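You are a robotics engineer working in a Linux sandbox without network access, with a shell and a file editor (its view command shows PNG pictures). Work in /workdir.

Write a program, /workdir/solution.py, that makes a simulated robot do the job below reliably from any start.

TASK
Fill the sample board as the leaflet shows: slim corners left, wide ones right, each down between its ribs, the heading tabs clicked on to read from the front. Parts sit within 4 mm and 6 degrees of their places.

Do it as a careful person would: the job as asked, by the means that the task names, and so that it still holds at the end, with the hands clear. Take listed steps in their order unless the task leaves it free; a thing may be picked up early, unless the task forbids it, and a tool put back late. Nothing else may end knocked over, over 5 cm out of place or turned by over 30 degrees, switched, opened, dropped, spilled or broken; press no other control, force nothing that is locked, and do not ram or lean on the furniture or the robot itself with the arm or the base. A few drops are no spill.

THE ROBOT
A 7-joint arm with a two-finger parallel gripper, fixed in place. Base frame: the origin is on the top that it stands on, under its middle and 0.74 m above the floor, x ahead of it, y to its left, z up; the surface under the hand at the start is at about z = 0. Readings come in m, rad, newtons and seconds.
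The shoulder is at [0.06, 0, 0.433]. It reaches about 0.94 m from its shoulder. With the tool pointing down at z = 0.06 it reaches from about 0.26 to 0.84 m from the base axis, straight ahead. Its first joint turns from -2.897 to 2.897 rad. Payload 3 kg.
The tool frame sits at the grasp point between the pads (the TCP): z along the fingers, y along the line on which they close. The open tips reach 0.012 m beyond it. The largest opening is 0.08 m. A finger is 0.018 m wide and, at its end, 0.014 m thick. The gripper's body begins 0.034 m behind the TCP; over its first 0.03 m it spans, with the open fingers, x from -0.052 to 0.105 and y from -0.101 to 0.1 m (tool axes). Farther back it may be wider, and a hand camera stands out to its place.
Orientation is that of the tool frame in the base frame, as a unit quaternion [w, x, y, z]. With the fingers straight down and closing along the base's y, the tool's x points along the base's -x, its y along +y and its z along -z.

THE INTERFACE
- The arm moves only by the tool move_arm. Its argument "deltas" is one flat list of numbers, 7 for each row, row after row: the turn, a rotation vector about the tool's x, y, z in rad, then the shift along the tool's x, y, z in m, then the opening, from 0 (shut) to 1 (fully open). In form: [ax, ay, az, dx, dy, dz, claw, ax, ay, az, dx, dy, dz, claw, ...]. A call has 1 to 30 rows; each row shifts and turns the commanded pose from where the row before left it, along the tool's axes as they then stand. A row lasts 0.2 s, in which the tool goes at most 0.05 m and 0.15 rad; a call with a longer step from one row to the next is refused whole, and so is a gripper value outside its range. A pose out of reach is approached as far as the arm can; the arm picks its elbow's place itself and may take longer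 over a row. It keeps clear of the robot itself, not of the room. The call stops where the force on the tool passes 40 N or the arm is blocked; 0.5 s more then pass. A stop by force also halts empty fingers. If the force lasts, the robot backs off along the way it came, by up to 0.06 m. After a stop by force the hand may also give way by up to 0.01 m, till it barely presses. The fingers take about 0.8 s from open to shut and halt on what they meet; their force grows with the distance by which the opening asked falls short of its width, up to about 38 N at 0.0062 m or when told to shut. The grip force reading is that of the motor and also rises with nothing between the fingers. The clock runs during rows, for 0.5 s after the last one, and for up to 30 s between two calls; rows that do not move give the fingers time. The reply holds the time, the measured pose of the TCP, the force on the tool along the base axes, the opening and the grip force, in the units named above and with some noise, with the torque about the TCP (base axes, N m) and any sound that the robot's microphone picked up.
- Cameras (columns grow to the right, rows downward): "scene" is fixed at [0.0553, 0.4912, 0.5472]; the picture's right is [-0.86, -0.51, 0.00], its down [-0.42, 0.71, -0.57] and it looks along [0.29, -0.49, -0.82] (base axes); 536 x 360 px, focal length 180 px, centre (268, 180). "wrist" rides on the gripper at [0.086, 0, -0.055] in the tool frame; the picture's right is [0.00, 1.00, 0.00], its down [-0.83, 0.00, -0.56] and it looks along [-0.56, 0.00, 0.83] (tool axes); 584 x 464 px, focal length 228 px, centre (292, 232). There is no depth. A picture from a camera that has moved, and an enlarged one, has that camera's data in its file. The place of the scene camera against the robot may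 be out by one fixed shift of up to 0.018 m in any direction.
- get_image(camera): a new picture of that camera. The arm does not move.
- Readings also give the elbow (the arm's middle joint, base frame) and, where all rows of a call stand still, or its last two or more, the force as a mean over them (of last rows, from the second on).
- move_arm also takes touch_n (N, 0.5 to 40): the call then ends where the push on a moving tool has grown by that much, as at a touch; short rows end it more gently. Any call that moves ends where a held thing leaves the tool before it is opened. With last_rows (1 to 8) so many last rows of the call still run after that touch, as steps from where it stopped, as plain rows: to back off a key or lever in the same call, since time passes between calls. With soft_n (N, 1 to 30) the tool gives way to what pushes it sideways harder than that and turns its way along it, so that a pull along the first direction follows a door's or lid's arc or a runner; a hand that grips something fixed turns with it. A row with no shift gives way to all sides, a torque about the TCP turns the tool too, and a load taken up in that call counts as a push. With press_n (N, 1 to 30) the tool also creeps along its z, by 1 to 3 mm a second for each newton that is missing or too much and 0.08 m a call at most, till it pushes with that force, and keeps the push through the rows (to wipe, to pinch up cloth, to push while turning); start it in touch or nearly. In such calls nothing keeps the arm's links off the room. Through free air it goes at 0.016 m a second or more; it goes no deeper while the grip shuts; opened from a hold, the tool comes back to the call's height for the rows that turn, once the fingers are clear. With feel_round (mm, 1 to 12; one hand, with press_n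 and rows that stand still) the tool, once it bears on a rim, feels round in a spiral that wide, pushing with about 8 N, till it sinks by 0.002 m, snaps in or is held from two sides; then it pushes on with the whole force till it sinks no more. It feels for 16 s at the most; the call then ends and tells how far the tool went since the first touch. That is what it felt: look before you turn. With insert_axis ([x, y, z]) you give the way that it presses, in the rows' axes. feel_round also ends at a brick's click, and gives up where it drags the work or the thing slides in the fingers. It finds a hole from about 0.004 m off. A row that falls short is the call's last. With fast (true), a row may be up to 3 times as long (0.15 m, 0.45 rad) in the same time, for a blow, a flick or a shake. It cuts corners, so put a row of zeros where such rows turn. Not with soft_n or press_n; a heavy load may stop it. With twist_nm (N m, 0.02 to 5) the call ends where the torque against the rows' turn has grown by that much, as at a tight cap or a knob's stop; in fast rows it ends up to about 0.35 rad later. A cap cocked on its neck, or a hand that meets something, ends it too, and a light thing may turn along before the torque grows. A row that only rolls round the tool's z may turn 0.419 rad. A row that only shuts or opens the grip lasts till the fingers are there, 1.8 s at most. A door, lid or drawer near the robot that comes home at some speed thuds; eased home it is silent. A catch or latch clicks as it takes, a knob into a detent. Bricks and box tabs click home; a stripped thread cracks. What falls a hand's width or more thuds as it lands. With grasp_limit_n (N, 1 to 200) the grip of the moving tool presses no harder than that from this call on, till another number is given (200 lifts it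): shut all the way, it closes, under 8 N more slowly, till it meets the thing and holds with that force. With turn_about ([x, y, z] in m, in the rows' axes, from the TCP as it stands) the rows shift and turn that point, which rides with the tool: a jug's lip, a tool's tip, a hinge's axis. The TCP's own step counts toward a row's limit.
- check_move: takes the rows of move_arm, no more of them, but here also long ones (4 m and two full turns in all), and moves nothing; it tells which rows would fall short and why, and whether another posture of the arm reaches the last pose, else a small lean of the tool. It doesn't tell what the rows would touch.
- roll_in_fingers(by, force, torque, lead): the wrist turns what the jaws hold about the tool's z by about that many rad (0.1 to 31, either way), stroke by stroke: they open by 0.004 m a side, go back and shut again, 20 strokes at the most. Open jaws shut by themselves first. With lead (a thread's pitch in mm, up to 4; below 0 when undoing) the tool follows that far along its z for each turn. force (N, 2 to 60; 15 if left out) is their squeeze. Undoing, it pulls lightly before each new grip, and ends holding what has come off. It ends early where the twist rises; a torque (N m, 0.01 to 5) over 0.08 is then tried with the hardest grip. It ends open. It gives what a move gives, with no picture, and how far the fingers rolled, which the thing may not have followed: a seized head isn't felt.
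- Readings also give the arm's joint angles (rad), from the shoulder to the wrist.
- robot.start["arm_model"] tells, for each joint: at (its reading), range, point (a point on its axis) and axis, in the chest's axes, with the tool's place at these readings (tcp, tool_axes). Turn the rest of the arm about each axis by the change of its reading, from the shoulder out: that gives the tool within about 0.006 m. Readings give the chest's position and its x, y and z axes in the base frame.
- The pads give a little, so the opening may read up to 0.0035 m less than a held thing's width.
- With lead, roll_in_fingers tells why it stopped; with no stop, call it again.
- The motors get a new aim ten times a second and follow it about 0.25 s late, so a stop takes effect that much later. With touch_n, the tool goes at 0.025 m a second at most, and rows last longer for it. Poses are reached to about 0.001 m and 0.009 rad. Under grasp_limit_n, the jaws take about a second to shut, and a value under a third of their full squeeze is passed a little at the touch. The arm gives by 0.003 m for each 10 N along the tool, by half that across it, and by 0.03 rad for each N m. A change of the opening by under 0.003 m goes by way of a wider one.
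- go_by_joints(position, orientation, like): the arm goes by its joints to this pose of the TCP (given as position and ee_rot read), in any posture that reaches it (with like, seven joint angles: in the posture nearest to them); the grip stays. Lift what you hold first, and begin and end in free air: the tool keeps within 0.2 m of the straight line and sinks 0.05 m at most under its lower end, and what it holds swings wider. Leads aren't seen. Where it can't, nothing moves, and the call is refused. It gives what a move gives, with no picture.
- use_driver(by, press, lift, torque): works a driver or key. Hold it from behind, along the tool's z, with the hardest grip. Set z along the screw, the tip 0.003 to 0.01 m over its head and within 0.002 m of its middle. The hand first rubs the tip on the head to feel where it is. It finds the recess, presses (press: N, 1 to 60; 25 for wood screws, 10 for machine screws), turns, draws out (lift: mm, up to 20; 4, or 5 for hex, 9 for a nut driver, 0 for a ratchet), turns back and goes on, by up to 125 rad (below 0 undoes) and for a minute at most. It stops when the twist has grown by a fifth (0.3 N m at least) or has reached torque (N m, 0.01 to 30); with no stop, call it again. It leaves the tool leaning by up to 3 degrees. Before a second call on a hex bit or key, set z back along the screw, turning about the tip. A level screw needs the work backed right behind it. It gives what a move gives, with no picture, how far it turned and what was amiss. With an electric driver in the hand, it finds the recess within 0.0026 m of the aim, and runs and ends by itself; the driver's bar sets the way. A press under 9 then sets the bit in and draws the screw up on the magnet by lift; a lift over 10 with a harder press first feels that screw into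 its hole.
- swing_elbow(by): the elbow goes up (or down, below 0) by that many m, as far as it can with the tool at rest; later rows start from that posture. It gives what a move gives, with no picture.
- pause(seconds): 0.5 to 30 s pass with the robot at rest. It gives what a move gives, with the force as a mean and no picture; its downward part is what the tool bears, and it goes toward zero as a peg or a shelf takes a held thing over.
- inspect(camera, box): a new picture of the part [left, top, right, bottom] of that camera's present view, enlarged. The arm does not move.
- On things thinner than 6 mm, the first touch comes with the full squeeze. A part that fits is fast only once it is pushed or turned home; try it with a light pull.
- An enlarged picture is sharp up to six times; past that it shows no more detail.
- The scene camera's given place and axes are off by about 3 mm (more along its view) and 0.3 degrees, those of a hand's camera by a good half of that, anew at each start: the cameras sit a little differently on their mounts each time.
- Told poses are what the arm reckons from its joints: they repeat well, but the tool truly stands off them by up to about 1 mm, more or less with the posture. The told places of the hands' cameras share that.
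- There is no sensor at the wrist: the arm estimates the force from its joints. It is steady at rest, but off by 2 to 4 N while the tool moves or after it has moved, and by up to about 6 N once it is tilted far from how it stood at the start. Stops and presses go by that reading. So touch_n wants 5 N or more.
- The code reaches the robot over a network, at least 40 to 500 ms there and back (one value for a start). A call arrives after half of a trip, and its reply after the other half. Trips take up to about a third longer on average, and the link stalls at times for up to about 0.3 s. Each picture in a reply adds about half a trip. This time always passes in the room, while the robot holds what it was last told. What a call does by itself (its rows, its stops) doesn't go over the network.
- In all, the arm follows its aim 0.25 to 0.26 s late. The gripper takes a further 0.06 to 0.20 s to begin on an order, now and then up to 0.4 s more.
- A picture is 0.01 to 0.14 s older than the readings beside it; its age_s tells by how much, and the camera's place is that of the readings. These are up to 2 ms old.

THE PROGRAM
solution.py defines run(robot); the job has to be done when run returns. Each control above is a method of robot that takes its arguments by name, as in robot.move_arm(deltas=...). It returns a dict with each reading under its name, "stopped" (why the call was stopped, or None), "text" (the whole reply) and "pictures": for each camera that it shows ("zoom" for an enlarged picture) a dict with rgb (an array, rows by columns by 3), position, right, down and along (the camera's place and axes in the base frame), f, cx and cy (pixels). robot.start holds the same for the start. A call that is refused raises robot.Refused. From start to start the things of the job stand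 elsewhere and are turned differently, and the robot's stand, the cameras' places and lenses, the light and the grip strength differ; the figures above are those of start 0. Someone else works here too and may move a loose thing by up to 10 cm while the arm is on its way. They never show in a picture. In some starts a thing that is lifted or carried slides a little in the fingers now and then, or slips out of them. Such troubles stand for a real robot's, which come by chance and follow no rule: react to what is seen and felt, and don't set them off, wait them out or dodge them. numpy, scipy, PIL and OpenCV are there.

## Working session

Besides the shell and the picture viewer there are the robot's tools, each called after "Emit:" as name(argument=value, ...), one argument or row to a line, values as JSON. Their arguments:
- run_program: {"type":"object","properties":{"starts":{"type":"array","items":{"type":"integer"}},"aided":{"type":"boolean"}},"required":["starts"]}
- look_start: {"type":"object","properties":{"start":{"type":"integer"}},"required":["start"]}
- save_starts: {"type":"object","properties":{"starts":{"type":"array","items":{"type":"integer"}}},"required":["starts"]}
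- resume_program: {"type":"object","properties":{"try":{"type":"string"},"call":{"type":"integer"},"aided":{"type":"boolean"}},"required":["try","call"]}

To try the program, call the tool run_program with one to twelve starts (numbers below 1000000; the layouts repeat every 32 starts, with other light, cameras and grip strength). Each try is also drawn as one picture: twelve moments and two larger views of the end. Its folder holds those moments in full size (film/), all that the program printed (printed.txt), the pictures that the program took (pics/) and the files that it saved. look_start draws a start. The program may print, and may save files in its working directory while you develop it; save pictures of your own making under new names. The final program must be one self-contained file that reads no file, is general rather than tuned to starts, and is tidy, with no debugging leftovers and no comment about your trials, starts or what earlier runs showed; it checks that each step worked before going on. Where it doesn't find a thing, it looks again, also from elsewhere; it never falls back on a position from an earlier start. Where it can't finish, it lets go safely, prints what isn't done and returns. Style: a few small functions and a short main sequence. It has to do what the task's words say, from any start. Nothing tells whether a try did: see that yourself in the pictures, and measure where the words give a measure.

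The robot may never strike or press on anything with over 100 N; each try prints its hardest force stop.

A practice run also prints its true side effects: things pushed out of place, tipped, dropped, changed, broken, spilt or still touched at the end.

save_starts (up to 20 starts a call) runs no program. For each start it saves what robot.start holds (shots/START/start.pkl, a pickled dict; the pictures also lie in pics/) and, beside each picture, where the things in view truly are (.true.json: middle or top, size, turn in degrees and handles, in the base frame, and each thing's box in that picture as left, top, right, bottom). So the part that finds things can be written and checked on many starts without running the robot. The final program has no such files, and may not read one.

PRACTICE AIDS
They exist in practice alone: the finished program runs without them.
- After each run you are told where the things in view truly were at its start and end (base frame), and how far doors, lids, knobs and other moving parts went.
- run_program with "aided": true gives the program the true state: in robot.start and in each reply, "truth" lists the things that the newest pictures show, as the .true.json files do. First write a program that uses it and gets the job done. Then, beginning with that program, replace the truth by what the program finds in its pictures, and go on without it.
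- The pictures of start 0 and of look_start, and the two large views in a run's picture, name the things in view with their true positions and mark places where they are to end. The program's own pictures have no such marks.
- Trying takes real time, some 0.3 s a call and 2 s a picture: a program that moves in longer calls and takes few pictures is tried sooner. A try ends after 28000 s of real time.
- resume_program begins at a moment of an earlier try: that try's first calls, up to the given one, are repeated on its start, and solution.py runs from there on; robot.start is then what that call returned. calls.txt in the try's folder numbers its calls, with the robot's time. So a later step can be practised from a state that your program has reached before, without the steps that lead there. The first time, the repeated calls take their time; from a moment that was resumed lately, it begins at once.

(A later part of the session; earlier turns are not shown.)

```bash
cd /workdir && cat p3_plan.py
```

```text
# ---------------------------------------------------------------- planning

SLIDE_OPENING, TOPPLE_OPENING, TOW_OPENING = 0.024, 0.052, PEG_SPAN + 0.015
SKIM = 0.018    # a fingertip comes in and leaves this high over a piece, which may lie under the robot's plate
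CRUISE = 0.076  # at this height of the hand, even a corner that droops in the fingers clears the seated ones
BERTH = 0.14    # with its wrist much nearer to its own column, the arm would swing its elbow far out


@dataclass(eq=False)
class Grasp:
    pose: np.ndarray  # of the hand in the piece's frame, before the fingers shut
    held: np.ndarray  # the same, once they have drawn the piece into line
    laid: np.ndarray  # the same, as the piece is set down
    width: float
    opening: float
    lengthwise: bool  # only such a grasp leaves room to put the piece in its place


@cache
def list_grasps(piece):
    """The ways to hold a piece, best first: by its length, across it, and for tight spots askew or off centre."""
    w, quarter = piece.width, np.pi / 2
    if piece.text:
        lengthwise = [(0, 0, yaw) for yaw in (quarter, -quarter)]
        across = [(x, 0, yaw) for x in (0, 0.022, -0.022) for yaw in (0, np.pi)]
    else:
        lengthwise = [spot for v, turn in ((w / 2, 0), (w / 2, np.pi), (0.004, 0))
                      for spot in ((LEG / 2, v, turn - quarter), (v, LEG / 2, turn + np.pi))]
        across = [spot for u, turn in product((w + 0.014, w + 0.024, 0.057), (np.pi, 0))
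                  for spot in ((u, w / 2, turn), (w / 2, u, turn + quarter))]
    kinds = [(lengthwise, TAB_LENGTH if piece.text else LEG, 0, 0)]
    skews = (0, 0.25, -0.25, 0.5, -0.5, 0.7, -0.7)
    kinds += [(across, w, skew, shift) for shift in (0, 0.016, -0.016) for skew in skews]
    grasps = []
    for spots, width, skew, shift in kinds:
        opening = min(width / np.cos(skew) + 0.018 * abs(np.tan(skew)) + 2 * abs(shift) + 0.013, 0.08)
        tips = RIB + 0.001 if spots is lengthwise and not piece.text else 0.003
        for pitch, (x, y, yaw) in product((0, 0.3, 0.55, -0.25, 0.7, 0.8), spots):
            ahead, height = 0.006 * np.sin(pitch), tips + tip_drop(pitch)
            pose = compose(at(x, y, 0, yaw + skew), at(ahead, shift, height, 0, pitch))
            held = compose(at(x, y, 0, yaw), at(ahead, 0, height, 0, pitch))
            grasps.append(Grasp(pose, held, held, width, opening, spots is lengthwise))
    return grasps


@cache
def turning_grasp(piece):
    """The hold with which a tab is rolled onto its next side, or a corner is stood up to be tipped over."""
    w, quarter = piece.width, np.pi / 2
    if piece.text:
        held = at(0, -0.003, 0.018, quarter, -0.4)
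        return Grasp(held, held, at(0, 0.01, 0.0185, quarter, 0.85), TAB_LENGTH, 0.08, True)
    held = at(0.0608, w / 2, 0.018, 0, 0.8)
    return Grasp(held, held, at(LEG - 0.001, w / 2, 0.061, 0, -0.77), w, w + 0.013, False)


def stood_up(corner, pose):
    """The pose of a corner that was stood up from this one; its face then looks along -y."""
    return compose(pose, at(LEG + THICKNESS / 2, (LEG + corner.width) / 2, 0, np.pi / 2))


def tip_drop(pitch):
    """How far the lowest edge of a fingertip lies under the grasp point."""
    return 0.012 * np.cos(pitch) + 0.009 * abs(np.sin(pitch))


def hover(pose, piece_pose):
    """A hand's pose, raised till the piece clears the others."""
    return up(pose, max(0.042 - piece_pose[2], 0.025))


def radius(pose):
    return np.hypot(*(pose[:2] - SHOULDER[:2]))


def outward(pose, distance):
    return pose + distance * at(np.cos(bearing(pose)), np.sin(bearing(pose)))


def twist(pose):
    """The hand's turn against the arm, 0 in the middle of the last joint's range."""
    return wrap(pose[3] - bearing(pose) - np.pi / 4)


@np.errstate(invalid="ignore")
def solve_arm(poses):
    """For each pose and each of many angles of the last joint: all joint angles, and balls round elbow and wrist."""
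    x, y, z, tcp = np.moveaxis(frame(poses)[:, None, :3], -1, 0)
    q7 = np.arange(*JOINT_RANGE[6], 0.025)[:, None] + np.zeros_like(tcp[..., :1])
    out = np.cos(q7) * x + np.sin(q7) * y
    wrist, axis6 = tcp + HAND_LENGTH * z - WRIST_OFFSET * out, np.cross(z, out)
    span = np.sqrt(dot(wrist - SHOULDER, wrist - SHOULDER))
    line, (upper, fore) = (wrist - SHOULDER) / span, np.hypot((UPPER_ARM, FOREARM), ELBOW_OFFSET)
    spread = np.arccos((fore ** 2 + span ** 2 - upper ** 2) / (2 * fore * span)) + np.arctan(ELBOW_OFFSET / FOREARM)
    sideways, downward = dot(line, out), -dot(line, z)
    q6 = np.arctan2(sideways, downward) - np.arccos(np.cos(spread) / np.hypot(sideways, downward))
    axis5 = np.sin(q6) * out - np.cos(q6) * z
    axis4 = np.cross(line, axis5) / np.sin(spread)
    elbow = wrist - FOREARM * axis5 + ELBOW_OFFSET * np.cross(axis4, axis5)
    axis3 = (UPPER_ARM * (elbow - SHOULDER) - ELBOW_OFFSET * np.cross(axis4, elbow - SHOULDER)) / upper ** 2
    axis1 = np.array([0.0, 0.0, 1.0])
    axis2 = np.cross(axis1, axis3) * np.sign(dot(axis3[..., :2], line[..., :2]))
    axis2 /= np.sqrt(dot(axis2, axis2))
    joints = np.concatenate([angle((0, 1, 0), axis2, axis1), angle(axis1, axis3, axis2), angle(axis2, axis4, axis3),
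                             angle(axis3, axis5, axis4), angle(axis4, axis6, axis5), q6, q7], -1)
    return joints, np.stack([elbow - 0.06 * axis4, elbow + 0.06 * axis4, wrist, wrist + 0.075 * axis6], -2)


def postures(room, poses):
    """The least twisted joint angles for each pose that keep the arm off itself and the walls, or None."""
    joints, balls = solve_arm(poses)
    fits = ((joints >= JOINT_RANGE[:, 0]) & (joints <= JOINT_RANGE[:, 1])).all(-1) & (np.abs(joints[..., 4]) < 1.7)
    fits &= np.linalg.norm(balls[..., -1, :2] - SHOULDER[:2], axis=-1) > BERTH
    fits &= np.abs(joints[..., 6] + np.pi / 4 + twist(poses.T)[:, None]) < np.pi  # not a full turn off
    if room:
        to_walls = carry(frame(room.axes), np.array([(1, 0, -0.6), (0, 1, -0.6), (0, -1, -0.6)]))
        skin = balls[fits][:, :, None] + 0.085 * to_walls
        fits[fits] = (skin[..., 2] > room.under(skin)).all((1, 2))
    else:  # a wall may be near, so the elbow stays upright
        left = np.c_[-np.sin(bearing(poses.T)), np.cos(bearing(poses.T))]
        fits &= np.abs(dot(balls[..., :2, :2].mean(-2) - SHOULDER[:2], left[:, None])[..., 0]) < 0.07
    strain = np.where(fits, joints[..., 2] ** 2 + 0.3 * joints[..., 4] ** 2, np.inf)
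    return joints[np.arange(len(joints)), strain.argmin(1)] if fits.any(1).all() else None


def in_the_open(room, pose):
    """The nearest pose that is well clear of the robot's base, the board, the walls and the leaflet."""
    pose = up(outward(pose, max(0.35 - radius(pose), 0)), max(CRUISE - pose[2], 0))
    if room:
        x, y, _ = local(room.axes, pose[None, :3])[0]
        x, y = min(x, room.foot - 0.1), np.clip(y, room.right + 0.16, room.left - 0.16)
        pose[:2] = compose(room.axes, at(x, y))[:2]
    return pose


def route(room, start, end):
    """A way that leads out into the open, swings round the robot's base there, and leads in again."""
    first, last = in_the_open(room, start), in_the_open(room, end)
    ends = np.array([(bearing(p), p[2], np.clip(twist(q) + bearing(q) - bearing(p), -2.7, 2.7), *p[4:])
                     for p, q in ((first, start), (last, end))])
    count = int(max(*np.ptp(ends, 0) / (0.45, 0.3, 0.8, 0.5, 0.5), abs(radius(last) - radius(first)) / 0.09)) + 2
    radii = map(radius, np.linspace(first, last, count))
    swing = [at(SHOULDER[0] + r * np.cos(a), r * np.sin(a), z, a + turn + np.pi / 4, *lean)
             for r, (a, z, turn, *lean) in zip(radii, np.linspace(*ends, count))]
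    return [in_the_open(room, pose) for pose in swing] + [end]


def refine(poses, step, turn):
    """The same way in steps of at most this length and turn."""
    way = [poses[0]]
    for pose in poses[1:]:
        change = pose - way[-1]
        change[3] = wrap(change[3])
        count = int(max(np.linalg.norm(change[:3]) / step, np.linalg.norm(change[3:]) / turn)) + 1
        way += list(way[-1] + np.outer(np.arange(1, count + 1) / count, change))
    return np.array(way)


@cache
def hand_points(opening):
    return np.concatenate([lattice(box, 0.02) for box in HAND] + [lattice(box, 0.006) for box in fingers(opening)])


def is_free(room, heights, points):
    """Whether points lie above the heights and clear of the robot's plate and foot."""
    low, high = np.transpose(PLATE)
    in_plate = ((points > low - 0.005) & (points < high + 0.005)).all(-1)
    in_foot = (np.linalg.norm(points[..., :2] - SHOULDER[:2], axis=-1) < 0.1) & (points[..., 2] > low[2])
    return not (in_plate | in_foot | (points[..., 2] < room.under(points, heights))).any()


def is_clear(room, heights, poses, opening, load=np.zeros((0, 3))):
    """Whether the arm, the hand and a load (points in the hand's frame) can go along these poses."""
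    points = np.r_[hand_points(opening), load]
    if abs(twist(poses[-1])) > 3 or not is_free(room, heights, carry(frame(poses[-1]), points)):
        return False
    way = refine(poses, 0.02, 0.2)
    joints = postures(room, way) if is_free(room, heights, carry(frame(way), points)) else None
    return joints is not None and np.abs(np.diff(joints[:, 3:], axis=0)).max() < 0.7


def behind(piece, back):
    return compose(piece.goal, at(-back * 0.5 ** 0.5, -back * 0.5 ** 0.5, RIB))


def is_slidable(piece):
    """Whether the rib behind its slot is broad enough to lay it on."""
    return not piece.text and piece.colour != ROWS[-1][0]


def lies_behind(piece):
    """Whether a corner lies on the rib behind its slot."""
    x, y, z = local(piece.goal, piece.pose[None, :3])[0]
    in_line = -0.07 < x + y < -0.005 and abs(x - y) < 0.015 and abs(wrap(piece.pose[3] - piece.goal[3])) < 0.25
    return is_slidable(piece) and in_line and z < 0.012


class Planner:
    """Finds the next move for one piece. Each kind of move gives None where it is not needed or not possible."""

    def __init__(self, room, pieces, piece, start, barred):
        self.room, self.piece, self.start, self.barred, self.rim = room, piece, start, barred, rim_points(piece)
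        self.heights, self.others, self.takeable = room.heights_with(pieces), room.heights_with(pieces, piece), {}

    def is_barred(self, hand):
        return any((np.abs(frame(hand) - frame(other)) @ (0.1, 0.1, 0.1, 1)).max() < 0.012 for other in self.barred)

    def way(self, start, pose, grip):
        hand = compose(pose, grip)
        return route(self.room, start, hover(hand, pose)) + [hand]

    def can_take(self, grasp):
        if grasp not in self.takeable:
            way = self.way(self.start, self.piece.pose, grasp.pose)
            load = local(grasp.held, self.rim if self.piece.pose[2] == 0 else self.rim[:0])
            self.takeable[grasp] = (is_clear(self.room, self.heights, way, grasp.opening)
                                    and is_clear(self.room, self.others, way[-3:], grasp.width, load)
                                    and not self.is_barred(way[-1]))
        return self.takeable[grasp]

    def can_hold(self, grasp, pose, grip):
        way = self.way(self.start, pose, grip)
        return (is_clear(self.room, self.others, way[-3:], grasp.opening, local(grasp.held, self.rim))
                and not self.is_barred(way[-1]))

    def can_carry(self, grasp, pose, target):
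        lifted = hover(compose(pose, grasp.pose), pose)
        way = [lifted] + self.way(lifted, target, grasp.laid)
        return (self.can_hold(grasp, target, grasp.laid)
                and is_clear(self.room, self.others, way, grasp.width, local(grasp.held, self.rim)))

    def can_bring(self, grasp, target):
        return self.can_take(grasp) and self.can_carry(grasp, self.piece.pose, target)

    def can_sweep(self, way, opening):
        return is_clear(self.room, self.others, route(self.room, self.start, way[0]) + way[1:], opening)

    def can_turn(self, pose):
        grasp = turning_grasp(self.piece)
        return (is_clear(self.room, self.others, self.way(self.start, pose, grasp.pose), grasp.opening)
                and self.can_carry(grasp, pose, pose)
                and (self.piece.text or self.tipping_way(stood_up(self.piece, pose), (1,))))

    def free_spots(self, turns):
        """Poses on the bare table with room all round the piece, in easy reach, the nearest first."""
        places = lattice(((0.1, 0.6), (-0.6, 0.6)), 0.025)
        gaps = np.linalg.norm(places - self.piece.pose[:2], axis=1)
        needed = (self.rim[:, None] + lattice(((-0.012, 0.012), (-0.012, 0.012), (0, 0)), 0.012)).reshape(-1, 3)
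        for place, turn in product(places[np.argsort(gaps)][np.sort(gaps) > 0.04], turns):
            spot = at(*place, 0, self.piece.goal[3] + turn)
            if 0.28 < radius(spot) < 0.52 and is_free(self.room, self.others, carry(frame(spot), needed)):
                yield spot

    def endings(self, backs=(0.012, 0.02, 0.027, 0.034, 0.041)):
        """The grasps with which the piece can be laid in its place, and then those for the rib behind it."""
        piece = self.piece
        targets = [piece.goal] + [behind(piece, back) for back in backs if is_slidable(piece)]
        return ((grasp, target) for target in targets for grasp in list_grasps(piece)
                if grasp.lengthwise and self.can_hold(grasp, target, grasp.laid))

    def stage(self, suits, turns=(0,)):
        """A grasp and a spot on the table that suits the move after it."""
        grasps = list(islice(filter(self.can_take, list_grasps(self.piece)), 4))
        spots = filter(suits, self.free_spots(turns)) if grasps else ()
        return next(((grasp, spot) for spot in spots for grasp in grasps if self.can_bring(grasp, spot)), None)

    def stroke(self, target, sides):
        """Where a fingertip on the piece's top begins and ends to wipe it to a target; side 0 is with shut fingers."""
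        piece = self.piece
        spots = [(x, y, THICKNESS) for x, y in ((0.01, 0.01), (0.005, 0.005), (0.055, 0.005), (0.005, 0.055))]
        spots = [(x, 0, TAB_HEIGHT) for x in (0, 0.024, -0.024)] if piece.text else spots
        turns = sorted(np.arange(-np.pi, np.pi, np.pi / 24), key=abs)
        for side, spot, pitch, turn in product(sides, spots, (0.3, 0.55, 0, 0.45, 0.8, 1.0), turns):
            edge, opening = at(-0.009 * np.sign(pitch), 0.052 * side, 0.012), 0.08 * abs(side)
            tip = compose(at(*spot, turn - piece.slot[3], pitch), edge)
            first, last = compose(piece.pose * (1, 1, 1, 1, 0, 0), tip), compose(target, tip)
            if (is_clear(self.room, self.others, [last, first], opening) and not self.is_barred(first)
                    and self.can_sweep([up(first, SKIM)], opening)):
                return first, last, opening
        return None

    def tipping_way(self, pose, sides):
        """The way of the fingers, one at each end of a corner that stands at this pose, that tips it over."""
        for side, yaw, pitch in product(sides, (-np.pi / 2, np.pi / 2), (0, 0.3)):
            first, last = (compose(pose, at(0, side * y, 0.052, yaw, pitch)) for y in (-0.04, 0.03))
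            way = [up(first, 0.04), first, last, up(last, 0.04)]
            if self.can_sweep(way, TOPPLE_OPENING):
                return way
        return None

    def tow(self, home):
        """Where to take the board by its middle pegs and where to leave it, if it was moved and that hinders."""
        shift = at(*(home - self.room.board)[:2])
        if np.linalg.norm(shift) < 0.012 or any(self.endings(())):
            return None
        end = home + 0.006 * shift / np.linalg.norm(shift)  # the board lags behind the hand
        for pitch, yaw in product((0, 0.3, 0.55), (0, np.pi)):
            grip = at(PEG_ROW, 0, FELT_Z + 0.002 + tip_drop(pitch), yaw, pitch)
            first, last = compose(self.room.board, grip), compose(end, grip)
            way = [up(first, 0.03), first, last, up(last, 0.03)]
            if self.can_sweep(way, TOW_OPENING) and not self.is_barred(first):
                return first, last
        return None

    def topple(self):
        """The way that tips a standing corner over."""
        return self.tipping_way(self.piece.pose, (1, -1)) if self.piece.lie == "standing" else None

    def turn(self):
        """The grasp that turns an upset piece where it lies, else a move to a spot where that can be done."""
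        if self.piece.lie != "over":
            return None
        grasp = turning_grasp(self.piece)
        if self.can_take(grasp) and self.can_turn(self.piece.pose):
            return grasp, self.piece.pose
        return self.stage(self.can_turn, np.arange(0, 2 * np.pi, np.pi / 4))

    def slide(self):
        """The way of the fingers, astride its apex, that slides a corner off the rib and into its slot."""
        piece = self.piece
        if piece.pushes < 2 and lies_behind(piece):
            level, middle = at(*piece.pose[:2], FELT_Z + RIB, piece.pose[3]), SLIDE_OPENING / 8 ** 0.5
            for pitch in (0.3, 0.55, 0.8):
                edges = at(middle, middle, 0.0015 + 0.018 * np.sin(pitch), -piece.slot[3], pitch)
                tips = compose(edges, at(0.009, 0, 0.012))
                first, last = compose(level, tips - at(0.005, 0.005)), compose(behind(piece, -0.001), tips)
                if self.can_sweep([up(first, 0.03), first, last], SLIDE_OPENING) and not self.is_barred(first):
                    return first, last
        return None

    def push(self, reach, tries):
        """The stroke that brings a piece home from close by."""
        piece = self.piece
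        close = piece.pose[2] - piece.goal[2] < 0.012 and apart(piece, piece.pose, piece.goal) < reach
        return self.stroke(piece.goal, (0,)) if close and piece.pushes < tries else None

    def lift(self):
        """A grasp and a target: the piece's place, else the rib behind it, else a spot to take it from anew."""
        if self.piece.lie != "up":
            return None
        on_table = self.piece.pose[2] == 0  # only there is its height sure
        endings = list(self.endings(())) or list(self.endings())
        if not endings:
            return None if on_table else self.stage(lambda spot: True)
        for grasp, target in endings if on_table else ():
            if self.can_bring(grasp, target):
                return grasp, target
        return self.stage(lambda spot: any(self.can_hold(grasp, spot, grasp.held) for grasp, _ in endings[:3]))

    def drag(self):
        """A stroke that draws a piece on the table towards the open, if it could be put in its place from there."""
        pose = self.piece.pose
        if pose[2] == 0 and self.piece.lie != "standing" and any(self.endings()):
            x, y = (in_the_open(self.room, pose) - pose)[:2]
            for length, heading in product((0.08, 0.04), np.arctan2(y, x) + np.array([0, 0.4, -0.4, 0.8, -0.8])):
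                target = pose + length * at(np.cos(heading), np.sin(heading))
                if is_free(self.room, self.others, carry(frame(np.linspace(pose, target, 9)), self.rim)):
                    if stroke := self.stroke(target, (0, 1, -1)):
                        return stroke
        return None
```

```bash
cd /workdir && cat p4_act.py
```

```text
# ---------------------------------------------------------------- acting

class Trouble(Exception):
    """A step has not worked."""


class Arm:
    """Moves the hand through poses, always counting from where it was last measured."""

    def __init__(self, robot):
        self.robot, self.opening, self.clicked = robot, 0.08, False
        self.note(robot.start)

    def note(self, reply):
        self.reply, self.width = reply, reply["gripper_width"]
        self.clicked |= "heard: snap" in reply["text"] or "heard: click" in reply["text"]
        tool = np.eye(4)
        tool[:3, :3], tool[:3, 3] = Rotation.from_quat(np.roll(reply["ee_rot"], -1)).as_matrix(), reply["position"]
        self.hand = tool @ FLIP
        self.pose = pose_of(self.hand)

    def is_at(self, pose, gap=0.008):
        miss = self.pose - pose
        return not self.reply["stopped"] and np.linalg.norm(miss[:3]) < gap and abs(wrap(miss[3])) < 0.06

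    def attempt(self, poses, step=0.04, **options):
        """Goes as far along the poses as it can."""
        way = refine([self.pose, *poses], step, 0.125)
        tools = frame(way) @ FLIP
        steps = np.linalg.inv(tools[:-1]) @ tools[1:]
        turns, claws = Rotation.from_matrix(steps[:, :3, :3]).as_rotvec(), np.full(len(steps), self.opening / 0.08)
        rows = np.c_[turns, steps[:, :3, 3], claws]
        for first in range(0, len(rows), 30):
            self.note(self.robot.move_arm(deltas=rows[first:first + 30].ravel().tolist(), **options))
            if self.reply["stopped"] or "out of reach" in self.reply["text"]:
                break

    def insist(self, arrived):
        if not arrived:
            raise Trouble((self.reply["stopped"] or "the arm fell short").split(";")[0])

    def go(self, poses, **options):
        self.attempt(poses, **options)
        if not self.reply["stopped"] and not self.is_at(poses[-1], 0.003):  # after a push, the arm has to unbend first
            self.attempt(poses[-1:], **options)
        self.insist(self.is_at(poses[-1]))

    def hop(self, room, pose):
        """Goes to a pose near by, by the joints: straight moves would wind the elbow out."""
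        joints = postures(room, pose[None])
        if joints is None:
            raise Trouble("a pose is out of reach")
        orientation = np.roll(Rotation.from_matrix((frame(pose) @ FLIP)[:3, :3]).as_quat(), 1)
        try:
            self.note(self.robot.go_by_joints(position=pose[:3].tolist(), orientation=orientation.tolist(),
                                              like=joints[0].tolist()))
        except self.robot.Refused as refusal:
            raise Trouble("the arm finds no way") from refusal
        self.insist(self.is_at(pose))

    def travel(self, room, end, opening=None):
        """Takes the route to a pose; the fingers take a new opening on the way, in the open."""
        first, *middle, last, _ = route(room, self.pose, end)
        for leg in (refine([self.pose, first], 0.07, 0.6), [*middle, *refine([last, end], 0.07, 0.6)]):
            for pose in leg:
                if np.abs(frame(pose) - self.hand).max() > 0.003:
                    self.hop(room, pose)
            if opening not in (None, self.opening):
                self.grip(opening)

    def press(self, force, shift=at()):
        """Presses straight down, slowly moving by a shift meanwhile."""
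        way, down = np.linspace(self.pose, self.pose + shift, 5)[1:], -(self.hand @ FLIP)[2, :3]
        self.attempt(way, step=0.002, press_n=force, insert_axis=down.tolist())

    def rise(self, height=0.03):
        self.go([up(self.pose, height)], step=0.015)

    def feel_for(self, level):
        """Circles outward, pressing down, till the hand sinks to a level; tells whether it did."""
        spiral = [at()] * 2 + [r * at(np.cos(a), np.sin(a)) for r, count in ((0.0017, 6), (0.0034, 12), (0.005, 16))
                               for a in np.arange(count) * 2 * np.pi / count]
        for shift in np.diff(spiral + [at()], axis=0):
            if self.pose[2] - level < 0.0018 or self.clicked:
                break
            self.press(10, shift)
        return -0.004 < self.pose[2] - level < 0.0025

    def grip(self, *openings, **options):
        self.opening = openings[-1]
        rows = np.c_[np.zeros((len(openings), 6)), np.divide(openings, 0.08)]
        self.note(self.robot.move_arm(deltas=rows.ravel().tolist(), **options))

    def coax(self, width):
        """Takes a piece that lies askew: a full squeeze would wedge it against the table, so that comes in the air."""
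        self.grip(*np.arange(self.opening - 0.004, width - 0.003, -0.004), 0, grasp_limit_n=7)
        self.attempt([up(self.pose, 0.008)])
        self.grip(0, grasp_limit_n=200)

    def is_holding(self):
        return self.opening == 0 and self.width > 0.005

    def release(self):
        if self.is_holding():
            self.grip(min(self.width + 0.009, 0.08))


class Job:
    """What is known of the place, and the steps that are taken in it."""

    def __init__(self, robot):
        self.arm, self.room, self.pieces = Arm(robot), None, list_pieces()
        self.grey, self.mount, self.home, self.barred = None, np.zeros(6), None, []

    def look(self):
        picture = self.arm.robot.get_image(camera="wrist")["pictures"]["wrist"]
        if self.grey is None:  # the gripper's grey body fills the picture's last rows
            self.grey = np.median(tints(picture["rgb"])[-10:], (0, 1))
        return View(picture, self.arm.hand, self.arm.width, self.grey, self.mount)

    def look_from(self, pose):
        """Looks from a pose, or from as little farther out as the folded arm needs with its elbow upright."""
        gaps = (gap for gap in np.arange(0, 0.15, 0.01)
                if all(postures(room, outward(pose, gap - 0.02)[None]) is not None for room in (None, self.room)))
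        self.arm.travel(self.room, outward(pose, next(gaps, 0)), 0.08)
        return self.look()

    def find_board(self):
        """Finds the board from above and calibrates the camera on it; gives its pose and the views."""
        for y in (0.05, 0.18, -0.08):
            first = self.look_from(at(0.38, y, 0.34, pitch=0.45))
            board = follow_board(first, self.room.board) if self.room else spot_board(first)
            if board is not None:
                views = [first] + [self.look_from(compose(board, pose)) for pose in BOARD_VIEWS]
                self.mount, board, misfit = calibrate(views, board)
                if misfit < 0.3:
                    return board, views
        raise Trouble("the board was not found")

    def survey(self, shift=0.0):
        """Finds the board, the room and the loose pieces; checks the others once all are in or the board has moved."""
        board, views = self.find_board()
        views += [self.look_from(compose(board, at(shift) + pose)) for pose in TABLE_VIEWS]
        for view in views:
            view.remount(self.mount)
        shifted = self.room and np.hypot(*(board - self.room.board)[:2]) > 0.01
        self.room, self.home = Room(views, board), self.home if self.room else board
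        for view in views:
            self.room.blank(view)
        all_in = all(piece.seated for piece in self.pieces)
        for piece in self.pieces:
            piece.goal = compose(board, piece.slot)
            if piece.seated and (all_in or shifted):
                piece.seated = is_seen_home(piece, self.pieces, views)
        find_pieces(self.pieces, views, self.room)

    def recheck(self, piece, expected):
        """Measures a piece from close by, and sees whether one on the table shows its face."""
        view = self.look()
        piece.pose, score = refit(piece, view, expected, at(0.015, 0.015, 0, 0.2), FLAT)
        if score < 0.3:
            piece.pose = None
            raise Trouble(f"the {piece.name} is not where it was")
        if not shows_face(piece, view) and piece.pose[2] == 0:
            piece.lie = "over"

    def pick(self, piece, grasp):
        """Takes hold of a piece and lifts it; gives False if a close look shows that a new plan is needed."""
        planned, lie = piece.pose, piece.lie
        self.arm.travel(self.room, hover(compose(planned, grasp.pose), planned), grasp.opening)
        self.recheck(piece, planned)
        if apart(piece, piece.pose, planned) > 0.008 or piece.lie != lie:
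            return False
        hand = compose(piece.pose, grasp.pose)
        self.arm.attempt([up(hand, 0.02), hand], touch_n=8)
        self.arm.insist(np.linalg.norm((self.arm.pose - hand)[:3]) < (0.003 if planned[2] == 0 else 0.007))
        if np.allclose(grasp.pose, grasp.held):
            self.arm.grip(0)
        else:
            self.arm.coax(grasp.width)
        if not -0.005 < self.arm.width - grasp.width < grasp.opening - grasp.width - 0.006:
            self.arm.grip(grasp.opening)
            raise Trouble(f"the fingers missed the {piece.name}")
        self.arm.go([hover(hand, piece.pose)], step=0.015)
        return True

    def check_carry(self, piece, grasp):
        """Sees whether the piece still sits in the fingers as it was taken, and the board is still in its place."""
        view, in_hand = self.look(), np.linalg.inv(frame(grasp.held))
        slide, score = refit(piece, view, at(), at(0.015), at(0.001),
                             lambda shifts: self.arm.hand @ frame(shifts) @ in_hand)
        if score < 0.3 or abs(slide[0]) > 0.0055:
            raise Trouble(f"the {piece.name} has slid in the fingers")
        view.hide(carry(self.arm.hand @ in_hand, rim_points(piece)))
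        if not self.barred and not shows_board(view, self.room, self.pieces):
            raise Trouble("the board has been moved")

    def seat(self, piece, hand):
        """Lowers the hand till the piece is in its slot or clicks onto its pegs; tells whether it went home."""
        self.arm.clicked = False
        self.arm.attempt([up(hand, -0.0005)], step=0.0015, touch_n=8)
        sunk = self.arm.feel_for(hand[2])
        if piece.text and sunk and not self.arm.clicked:
            self.arm.press(25)
        return sunk or self.arm.clicked

    def put(self, piece, grasp, target):
        """Brings the held piece to rest at a target."""
        hand = compose(target, grasp.laid)
        self.arm.travel(self.room, hover(hand, target))
        if target[2] > 0:
            self.check_carry(piece, grasp)
        self.arm.attempt([up(hand, 0.011)], touch_n=8)
        if target is not piece.goal:
            self.arm.attempt([up(hand, 0.0005)], touch_n=8)
        elif not self.seat(piece, hand):
            self.arm.go([hover(hand, target)], step=0.015)
            raise Trouble(f"the {piece.name} does not go into its place")

    def take_back(self, piece, grasp):
        """Brings the held piece to rest where it lay."""
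        hand = compose(piece.pose, grasp.pose)
        self.arm.travel(self.room, hover(hand, piece.pose))
        self.arm.attempt([up(hand, 0.0005)], touch_n=8)

    def leave(self, piece, grasp, target):
        """Lets go of a piece and sees how it lies."""
        self.arm.release()
        self.arm.go([hover(self.arm.pose, target)], step=0.015)
        turned = grasp.laid is not grasp.held
        if turned and not piece.text:
            self.arm.rise()
            piece.pose, piece.lie = stood_up(piece, target), "standing"
            return
        piece.seated, piece.lie = target is piece.goal, "up" if turned else piece.lie
        self.recheck(piece, target)
        if piece.seated and apart(piece, piece.pose, target) > 0.0065:
            piece.pose = None  # the board may have crept

    def move(self, piece, grasp, target):
        """Picks and puts. A pose at which that goes wrong is barred from later plans, unless the piece just fell."""
        aim = compose(piece.pose, grasp.pose)
        try:
            if self.pick(piece, grasp):
                aim, piece.pushes = compose(target, grasp.laid), 0
                self.put(piece, grasp, target)
                self.leave(piece, grasp, target)
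        except Trouble as trouble:
            if "left the tool" not in str(trouble):
                self.barred.append(aim)
            if self.arm.is_holding():
                self.take_back(piece, grasp)
            raise

    def wipe(self, first, last, opening):
        """Shifts a piece with a fingertip on its top."""
        self.arm.travel(self.room, up(first, SKIM), opening)
        self.arm.attempt([first], step=0.002, touch_n=6)
        self.arm.insist(self.arm.pose[2] - first[2] < 0.012)
        for _ in range(3):  # a jolt may stop the stroke
            self.arm.press(8)
            x, y, _, turn = (last - self.arm.pose)[:4]
            self.arm.press(8, at(x, y, 0, wrap(turn)))
            if not self.arm.reply["stopped"]:
                break

    def slide(self, piece, first, last):
        """Slides a corner forward into its slot; the press that follows shows whether it is down."""
        self.barred.append(first)
        self.arm.travel(self.room, up(first, 0.03), SLIDE_OPENING)
        self.arm.go([first], step=0.01, touch_n=8)
        self.arm.attempt([last], step=0.002, touch_n=6)
        self.arm.go([first, up(first, 0.03)], step=0.015)
        piece.pose = piece.goal

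    def push_home(self, piece, first, last, opening):
        """Wipes a piece that lies at or near its place into it."""
        piece.pushes += 1
        self.wipe(first, last, opening)
        piece.seated = self.seat(piece, last)
        piece.pose = piece.goal if piece.seated else None
        self.arm.go([up(last, SKIM + RIB)], step=0.015)

    def drag(self, piece, *stroke):
        """Wipes a piece out of a spot where it can't be taken."""
        self.wipe(*stroke)
        self.arm.rise(SKIM)
        piece.pose = None

    def topple(self, piece, *way):
        """Tips a standing corner over."""
        self.arm.travel(self.room, way[0], TOPPLE_OPENING)
        self.arm.go(way[1:], touch_n=12)
        piece.pose = None

    def tow(self, piece, first, last):
        """Draws the board along by a pair of its pegs, with that edge just off the table."""
        self.barred.append(first)
        self.arm.travel(self.room, up(first, 0.03), TOW_OPENING)
        self.arm.go([first], step=0.004, touch_n=8)
        self.arm.grip(0)
        if abs(self.arm.width - PEG_SPAN) < 0.005:
            self.arm.attempt([up(first, 0.003), up(last, 0.003), up(last, 0.001)], step=0.004, touch_n=25)
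        self.arm.grip(TOW_OPENING)
        self.arm.rise()
        piece.pose = None

    def advance(self, piece):
        """Makes the next move for a piece, if need be by way of a pose above the board; False if there is none."""
        here, above = self.arm.pose, [compose(self.room.board, pose) for pose in BOARD_VIEWS[:2]]
        for start in [here] * (piece.lie == "up") + above:
            planner = Planner(self.room, self.pieces, piece, start, self.barred)
            for find, make in ((partial(planner.tow, self.home), self.tow), (planner.topple, self.topple),
                               (planner.turn, self.move), (planner.slide, self.slide),
                               (partial(planner.push, 0.007, 2), self.push_home), (planner.lift, self.move),
                               (partial(planner.push, 0.05, 6), self.push_home), (planner.drag, self.drag)):
                if plan := find():
                    if start is not here:
                        self.arm.travel(self.room, start)
                    make(piece, *plan)
                    return True
        return False

    def let_go(self):
        """Sets down whatever the hand may hold, and raises the hand."""
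        if self.arm.is_holding():
            self.arm.attempt([up(self.arm.pose, 0.016 - self.arm.pose[2])], touch_n=8)
        self.arm.release()
        self.arm.attempt([up(self.arm.pose, max(0.085 - self.arm.pose[2], 0))], step=0.015)

    def settle(self, piece):
        """Works on a piece till it is in its place, looking round afresh after any trouble."""
        self.barred.clear()
        for _ in range(18):
            try:
                for shift in (0, 0.03, -0.03):
                    if piece.pose is None:
                        self.survey(shift)
                if piece.pose is None or piece.seated:
                    return
                if not self.advance(piece):
                    if not self.barred:
                        return
                    self.barred.clear()
            except Trouble as trouble:
                print(f"Trying again: {trouble}.")
                self.let_go()
                piece.pose = None

    def fill(self):
        """Always works on the first piece in the leaflet's order that is not in its place and can be helped."""
        stuck = set()
        for _ in range(2 * len(self.pieces)):
            if piece := next((piece for piece in self.pieces if not piece.seated and piece not in stuck), None):
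                self.settle(piece)
                if not piece.seated:
                    stuck.add(piece)


def run(robot):
    job = Job(robot)
    for _ in range(5):
        try:
            job.survey()
            if all(piece.seated for piece in job.pieces):
                break
            job.fill()
        except Trouble as trouble:
            print(f"Trying again: {trouble}.")
            job.let_go()
    left = [piece.name for piece in job.pieces if not piece.seated]
    print("Not done: " + ", ".join(left) if left else "The board is filled.")
```

Emit:
run_program(
  starts=[4827,4822,4813,4807,4824],
  aided=false,
)

```text
start 4827: the program ran to its end; ended at 811 s after 618 calls; force stops 0; side effects: none; picture: runs/057_start4827/film.png
truly, at the start (base frame, m): sample board middle [0.27, 0.283, 0.011], turned -90.0 degrees; slim black corner sample middle [0.201, 0.024, 0.009], turned -99.0 degrees; slim white corner sample middle [0.278, 0.525, 0.009], turned -101.0 degrees; slim gold corner sample middle [0.317, -0.11, 0.009], turned -90.0 degrees; slim brown corner sample middle [0.193, 0.668, 0.009], turned -95.0 degrees; slim red corner sample middle [0.38, 0.525, 0.009], turned -82.0 degrees; medium white corner sample middle [0.193, 0.521, 0.009], turned -89.0 degrees; medium gold corner sample middle [0.391, 0.657, 0.009], turned -90.0 degrees; medium brown corner sample middle [0.391, 0.034, 0.009], turned -89.0 degrees; medium red corner sample middle [0.321, 0.028, 0.009], turned -92.0 degrees; wide black corner sample middle [0.398, -0.11, 0.009], turned -83.0 degrees; wide white corner sample middle [0.319, 0.658, 0.009], turned -92.0 degrees; wide gold corner sample middle [0.459, 0.033, 0.009], turned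 -87.0 degrees; wide brown corner sample middle [0.467, 0.674, 0.009], turned -102.0 degrees; wide red corner sample middle [0.459, 0.534, 0.009], turned -89.0 degrees; green heading tab middle [0.494, -0.117, 0.007], turned 28.0 degrees
truly, at the end (base frame, m): sample board middle [0.27, 0.282, 0.011], turned -91.0 degrees; slim black corner sample middle [0.358, 0.388, 0.023], turned -91.0 degrees; slim white corner sample middle [0.307, 0.389, 0.023], turned -91.0 degrees; slim gold corner sample middle [0.256, 0.39, 0.023], turned -91.0 degrees; slim brown corner sample middle [0.205, 0.39, 0.023], turned -91.0 degrees; slim red corner sample middle [0.155, 0.391, 0.023], turned -90.0 degrees; medium black corner sample middle [0.355, 0.28, 0.023], turned -91.0 degrees; medium white corner sample middle [0.304, 0.281, 0.023], turned -91.0 degrees; medium gold corner sample middle [0.253, 0.282, 0.023], turned -90.0 degrees; medium brown corner sample middle [0.202, 0.282, 0.023], turned -91.0 degrees; medium red corner sample middle [0.151, 0.283, 0.023], turned -91.0 degrees; wide black corner sample middle [0.352, 0.172, 0.023], turned -91.0 degrees; wide white corner sample middle [0.301, 0.173, 0.023], turned -90.0 degrees; wide gold corner sample middle [0.251, 0.174, 0.023], turned -90.0 degrees; wide brown corner sample middle [0.199, 0.175, 0.023], turned -91.0 degrees; wide red corner sample middle [0.147, 0.176, 0.023], turned -91.0 degrees
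The board is filled.

start 4822: the program ran to its end; ended at 1062 s after 652 calls; force stops 0; side effects: none; picture: runs/057_start4822/film.png
truly, at the start (base frame, m): sample board middle [0.287, 0.283, 0.011], turned -95.0 degrees; slim black corner sample middle [0.302, 0.034, 0.009], turned -89.0 degrees; slim white corner sample middle [0.363, 0.533, 0.009], turned -75.0 degrees; slim gold corner sample middle [0.352, -0.081, 0.009], turned -81.0 degrees; slim brown corner sample middle [0.215, 0.668, 0.009], turned -106.0 degrees; slim red corner sample middle [0.443, 0.533, 0.009], turned -87.0 degrees; medium black corner sample middle [0.249, -0.086, 0.009], turned -114.0 degrees; medium white corner sample middle [0.233, 0.534, 0.009], turned -95.0 degrees; medium gold corner sample middle [0.461, 0.679, 0.009], turned -91.0 degrees; medium brown corner sample middle [0.441, 0.034, 0.009], turned -89.0 degrees; medium red corner sample middle [0.371, 0.037, 0.009], turned -94.0 degrees; wide black corner sample middle [0.461, -0.099, 0.009], turned -101.0 degrees; wide white corner sample middle [0.369, 0.658, 0.009], turned -92.0 degrees; wide gold corner sample middle [0.509, 0.033, 0.009], turned -87.0 degrees; wide brown corner sample middle [0.558, 0.676, 0.009], turned -117.0 degrees; wide red corner sample middle [0.509, 0.534, 0.009], turned -89.0 degrees
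truly, at the end (base frame, m): sample board middle [0.287, 0.282, 0.011], turned -96.0 degrees; slim black corner sample middle [0.384, 0.382, 0.023], turned -96.0 degrees; slim white corner sample middle [0.333, 0.386, 0.023], turned -96.0 degrees; slim gold corner sample middle [0.283, 0.392, 0.023], turned -96.0 degrees; slim brown corner sample middle [0.232, 0.396, 0.023], turned -96.0 degrees; slim red corner sample middle [0.181, 0.401, 0.023], turned -96.0 degrees; medium black corner sample middle [0.371, 0.274, 0.023], turned -96.0 degrees; medium white corner sample middle [0.32, 0.279, 0.023], turned -96.0 degrees; medium gold corner sample middle [0.27, 0.283, 0.023], turned -96.0 degrees; medium brown corner sample middle [0.22, 0.289, 0.023], turned -95.0 degrees; medium red corner sample middle [0.169, 0.294, 0.023], turned -96.0 degrees; wide black corner sample middle [0.359, 0.166, 0.023], turned -96.0 degrees; wide white corner sample middle [0.308, 0.172, 0.023], turned -96.0 degrees; wide gold corner sample middle [0.258, 0.177, 0.023], turned -95.0 degrees; wide brown corner sample middle [0.208, 0.181, 0.023], turned -96.0 degrees; wide red corner sample middle [0.156, 0.186, 0.023], turned -96.0 degrees
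The board is filled.

start 4813: the program ran to its end; ended at 1686 s after 1121 calls; force stops 1, the hardest at 40 N; side effects: none; picture: runs/057_start4813/film.png
truly, at the start (base frame, m): sample board middle [0.303, 0.242, 0.011], turned -91.0 degrees; slim black corner sample middle [0.223, -0.014, 0.009], turned -95.0 degrees; slim white corner sample middle [0.373, 0.486, 0.009], turned -92.0 degrees; slim gold corner sample middle [0.335, -0.16, 0.009], turned -111.0 degrees; slim brown corner sample middle [0.278, 0.607, 0.009], turned -66.0 degrees; slim red corner sample middle [0.443, 0.483, 0.009], turned -87.0 degrees; medium black corner sample middle [0.228, -0.148, 0.009], turned -81.0 degrees; medium white corner sample middle [0.279, 0.483, 0.009], turned -98.0 degrees; medium gold corner sample middle [0.441, 0.607, 0.009], turned -90.0 degrees; medium brown corner sample middle [0.441, -0.016, 0.009], turned -89.0 degrees; medium red corner sample middle [0.371, -0.013, 0.009], turned -94.0 degrees; wide black corner sample middle [0.443, -0.174, 0.009], turned -88.0 degrees; wide white corner sample middle [0.369, 0.608, 0.009], turned -92.0 degrees; wide gold corner sample middle [0.509, -0.017, 0.009], turned -87.0 degrees; wide brown corner sample middle [0.533, 0.651, 0.009], turned -108.0 degrees; wide red corner sample middle [0.522, 0.497, 0.009], turned -91.0 degrees
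truly, at the end (base frame, m): sample board middle [0.301, 0.244, 0.011], turned -92.0 degrees; slim black corner sample middle [0.39, 0.349, 0.023], turned -92.0 degrees; slim white corner sample middle [0.34, 0.351, 0.023], turned -92.0 degrees; slim gold corner sample middle [0.289, 0.353, 0.023], turned -91.0 degrees; slim brown corner sample middle [0.238, 0.353, 0.023], turned -91.0 degrees; slim red corner sample middle [0.186, 0.355, 0.023], turned -91.0 degrees; medium black corner sample middle [0.385, 0.241, 0.023], turned -92.0 degrees; medium white corner sample middle [0.335, 0.243, 0.023], turned -90.0 degrees; medium gold corner sample middle [0.319, 0.004, 0.009], turned -92.0 degrees; medium brown corner sample middle [0.234, 0.246, 0.023], turned -91.0 degrees; medium red corner sample middle [0.182, 0.248, 0.023], turned -92.0 degrees; wide black corner sample middle [0.381, 0.133, 0.023], turned -92.0 degrees; wide white corner sample middle [0.33, 0.135, 0.023], turned -92.0 degrees; wide gold corner sample middle [0.279, 0.136, 0.023], turned -92.0 degrees; wide brown corner sample middle [0.229, 0.138, 0.023], turned -92.0 degrees; wide red corner sample middle [0.177, 0.139, 0.023], turned -92.0 degrees
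Trying again: the slim red corner has slid in the fingers.
Trying again: the held thing left the tool.
Trying again: the held thing left the tool.
Trying again: the held thing left the tool.
Not done: medium gold corner

start 4807: the program ran to its end; ended at 1098 s after 788 calls; force stops 2, the hardest at 40 N; side effects: none; picture: runs/057_start4807/film.png
truly, at the start (base frame, m): sample board middle [0.344, 0.331, 0.011], turned -91.0 degrees; slim black corner sample middle [0.298, 0.095, 0.009], turned -90.0 degrees; slim white corner sample middle [0.356, 0.581, 0.009], turned -107.0 degrees; slim gold corner sample middle [0.268, -0.081, 0.009], turned -60.0 degrees; slim brown corner sample middle [0.278, 0.703, 0.009], turned -68.0 degrees; slim red corner sample middle [0.443, 0.583, 0.009], turned -87.0 degrees; medium black corner sample middle [0.184, 0.092, 0.009], turned -96.0 degrees; medium white corner sample middle [0.244, 0.585, 0.009], turned -88.0 degrees; medium gold corner sample middle [0.441, 0.707, 0.009], turned -90.0 degrees; medium brown corner sample middle [0.441, 0.084, 0.009], turned -89.0 degrees; medium red corner sample middle [0.371, 0.087, 0.009], turned -94.0 degrees; wide black corner sample middle [0.453, -0.057, 0.009], turned -100.0 degrees; wide white corner sample middle [0.369, 0.708, 0.009], turned -92.0 degrees; wide gold corner sample middle [0.509, 0.083, 0.009], turned -87.0 degrees; wide brown corner sample middle [0.521, 0.698, 0.009], turned -83.0 degrees; wide red corner sample middle [0.509, 0.584, 0.009], turned -89.0 degrees
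truly, at the end (base frame, m): sample board middle [0.343, 0.331, 0.011], turned -91.0 degrees; slim black corner sample middle [0.432, 0.437, 0.023], turned -90.0 degrees; slim white corner sample middle [0.38, 0.438, 0.023], turned -91.0 degrees; slim gold corner sample middle [0.33, 0.439, 0.023], turned -91.0 degrees; slim brown corner sample middle [0.279, 0.44, 0.023], turned -90.0 degrees; slim red corner sample middle [0.228, 0.44, 0.023], turned -91.0 degrees; medium black corner sample middle [0.428, 0.329, 0.023], turned -91.0 degrees; medium white corner sample middle [0.377, 0.33, 0.023], turned -91.0 degrees; medium gold corner sample middle [0.326, 0.33, 0.023], turned -92.0 degrees; medium brown corner sample middle [0.276, 0.331, 0.023], turned -91.0 degrees; medium red corner sample middle [0.224, 0.332, 0.023], turned -91.0 degrees; wide black corner sample middle [0.425, 0.222, 0.023], turned -91.0 degrees; wide white corner sample middle [0.374, 0.223, 0.023], turned -90.0 degrees; wide gold corner sample middle [0.323, 0.223, 0.023], turned -91.0 degrees; wide brown corner sample middle [0.272, 0.224, 0.023], turned -91.0 degrees; wide red corner sample middle [0.221, 0.225, 0.023], turned -91.0 degrees
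Trying again: the medium brown corner is not where it was.
The board is filled.

start 4824: the program ran to its end; ended at 1024 s after 681 calls; force stops 1, the hardest at 40 N; side effects: none; picture: runs/057_start4824/film.png
truly, at the start (base frame, m): sample board middle [0.292, 0.279, 0.011], turned -90.0 degrees; slim black corner sample middle [0.214, 0.032, 0.009], turned -97.0 degrees; slim white corner sample middle [0.349, 0.535, 0.009], turned -81.0 degrees; slim gold corner sample middle [0.359, -0.078, 0.009], turned -87.0 degrees; slim brown corner sample middle [0.231, 0.652, 0.009], turned -116.0 degrees; slim red corner sample middle [0.441, 0.531, 0.009], turned -88.0 degrees; medium black corner sample middle [0.181, -0.094, 0.009], turned 35.0 degrees; medium white corner sample middle [0.203, 0.516, 0.009], turned -99.0 degrees; medium gold corner sample middle [0.441, 0.657, 0.009], turned -90.0 degrees; medium brown corner sample middle [0.441, 0.034, 0.009], turned -89.0 degrees; medium red corner sample middle [0.371, 0.037, 0.009], turned -94.0 degrees; wide black corner sample middle [0.454, -0.093, 0.009], turned -92.0 degrees; wide white corner sample middle [0.369, 0.658, 0.009], turned -92.0 degrees; wide gold corner sample middle [0.508, 0.024, 0.009], turned -92.0 degrees; wide brown corner sample middle [0.517, 0.68, 0.009], turned -98.0 degrees; wide red corner sample middle [0.509, 0.534, 0.009], turned -89.0 degrees
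truly, at the end (base frame, m): sample board middle [0.292, 0.28, 0.011], turned -90.0 degrees; slim black corner sample middle [0.378, 0.388, 0.023], turned -89.0 degrees; slim white corner sample middle [0.327, 0.388, 0.023], turned -90.0 degrees; slim gold corner sample middle [0.276, 0.387, 0.023], turned -90.0 degrees; slim brown corner sample middle [0.225, 0.386, 0.023], turned -89.0 degrees; slim red corner sample middle [0.174, 0.386, 0.023], turned -90.0 degrees; medium black corner sample middle [0.377, 0.28, 0.023], turned -90.0 degrees; medium white corner sample middle [0.325, 0.28, 0.023], turned -90.0 degrees; medium gold corner sample middle [0.274, 0.279, 0.023], turned -89.0 degrees; medium brown corner sample middle [0.224, 0.28, 0.023], turned -90.0 degrees; medium red corner sample middle [0.173, 0.278, 0.023], turned -90.0 degrees; wide black corner sample middle [0.375, 0.172, 0.023], turned -90.0 degrees; wide white corner sample middle [0.324, 0.172, 0.023], turned -90.0 degrees; wide gold corner sample middle [0.274, 0.172, 0.023], turned -90.0 degrees; wide brown corner sample middle [0.223, 0.17, 0.023], turned -89.0 degrees; wide red corner sample middle [0.172, 0.171, 0.023], turned -90.0 degrees
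The board is filled.
```

```bash
cd /workdir && ls runs/057_start4813 | head; ls runs/057_start4813/pics | wc -l; head -c 1500 runs/057_start4813/calls.txt; echo; grep -n -i "stop\|left the\|heard: thud\|thud" runs/057_start4813/calls.txt | cut -c1-250 | head -40; cat fin2.py
```

```text
calls.txt
film
film.png
pics
printed.txt
solution.py
338
1 1.9 s go_by_joints
2 3.5 s go_by_joints
3 5.1 s go_by_joints
4 6.7 s go_by_joints
5 7.8 s go_by_joints
6 8.1 s get_image
7 9.6 s go_by_joints
8 11.0 s go_by_joints
9 12.9 s go_by_joints
10 14.6 s go_by_joints
11 14.8 s get_image
12 16.6 s go_by_joints
13 17.9 s go_by_joints
14 18.9 s go_by_joints
15 19.1 s get_image
16 21.2 s go_by_joints
17 22.5 s go_by_joints
18 22.8 s get_image
19 24.4 s go_by_joints
20 26.2 s go_by_joints
21 27.6 s go_by_joints
22 28.5 s go_by_joints
23 28.7 s get_image
24 30.8 s go_by_joints
25 31.8 s go_by_joints
26 32.0 s get_image
27 33.7 s go_by_joints
28 35.1 s go_by_joints
29 36.6 s go_by_joints
30 38.9 s go_by_joints
31 39.8 s go_by_joints
32 40.1 s get_image
33 41.6 s go_by_joints
34 42.9 s go_by_joints
35 43.9 s go_by_joints
36 44.1 s get_image
37 47.1 s go_by_joints
38 49.0 s go_by_joints
39 50.3 s go_by_joints
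40 51.2 s go_by_joints
41 51.5 s get_image
42 54.9 s go_by_joints
43 57.9 s go_by_joints
44 59.1 s go_by_joints
45 59.4 s get_image
46 81.6 s go_by_joints
47 85.4 s go_by_joints
48 86.3 s move_arm
49 89.8 s go_by_joints
50 91.8 s go_by_joints
51 93.5 s go_by_joints
52 95.9 s go_by_joints
53 96.9 s go_by_joints
54 97.2 s get_image
55 100.0 s move_arm
56 101.8 s move_arm
57 103.3 s move_arm
58 104.3 s go_by_joints
59 105.8 s go_by_joints
60 107.2 s go_by_joints
61 108.5 s go_by_joints
62 109.6 s go_by_joints
63 109.8 s get_image
64 111.4 s go_by_joints
65 113.4 s go_by_joints
66 114.8 s go_by_joints
67 116.3 s go_by_joints
68 117.3 s go_
from off import *
import json
from PIL import Image
# fin2.py RUN STARTS : from the saved pictures alone: leaflet movement, the tabs' offsets, the board from above
L=Rec(33,85).looks[1]; told=lambda J: np.r_[np.transpose([J[k] for k in ('right','down','along','position')]),[[0,0,0,1]]]
C=np.linalg.inv(told(L['picture']))@L['hand']; run=int(sys.argv[1]); ims=[]
def load(fs,grey=None):
    Js=[dict(json.load(open(f[:-3]+'json')),rgb=np.array(Image.open(f).convert('RGB'))) for f in fs]
    grey=np.median(tints(Js[0]['rgb'])[-10:],(0,1)); V=[View(J,told(J)@C,.08,grey,np.zeros(6)) for J in Js]
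    board=pose_of(told(Js[1])@C@np.linalg.inv(frame(BOARD_VIEWS[0])))*(1,1,0,1,0,0); board=follow_board(V[0],board)
    m,board,mis=calibrate(V[:6],board)
    for v in V: v.remount(m)
    return Js,V,board,Room(V,board)
for s in sys.argv[2:]:
    d=f'runs/{run:03d}_start{s}'; fs=[f for f in sorted(glob.glob(d+'/pics/*wrist.png'),key=lambda f:int(f.split('/')[-1].split('_')[0])) if not f.endswith('000_wrist.png')]
    _,_,b0,r0=load(fs[:10]); Js,V,b,r=load(fs[-10:]); o=[]
    foot=lambda r: carry(frame(r.axes),np.array([[r.foot,y,0] for y in r.sides]))
    for p in list_pieces()[15:]:
        g=compose(b,p.slot); q,sc=fit(p,[(v,v.paint(p.colour)) for v in V],g,FLAT); o.append('%.1fmm/%.1f°'%(np.linalg.norm((q-g)[:2])*1e3,np.degrees(q[3]-g[3])))
    print(s,'leaflet %.0f mm, board %.0f mm, tabs'%(np.abs(foot(r)-foot(r0)).max()*1e3,np.linalg.norm((b-b0)[:2])*1e3),*o,'|',' '.join(open(d+'/printed.txt').read().replace('Trying again: ','').split('\n'))[:330],flush=True)
    im=np.ascontiguousarray(V[1].read(Js[1]['rgb'],floor_grid(compose(b,at(z=.027)),.175,.00125)[::-1,::-1])); cv2.putText(im,s,(2,276),0,.5,(255,255,0),1); ims.append(im)
mont(ims,5,'v/a.png')
```

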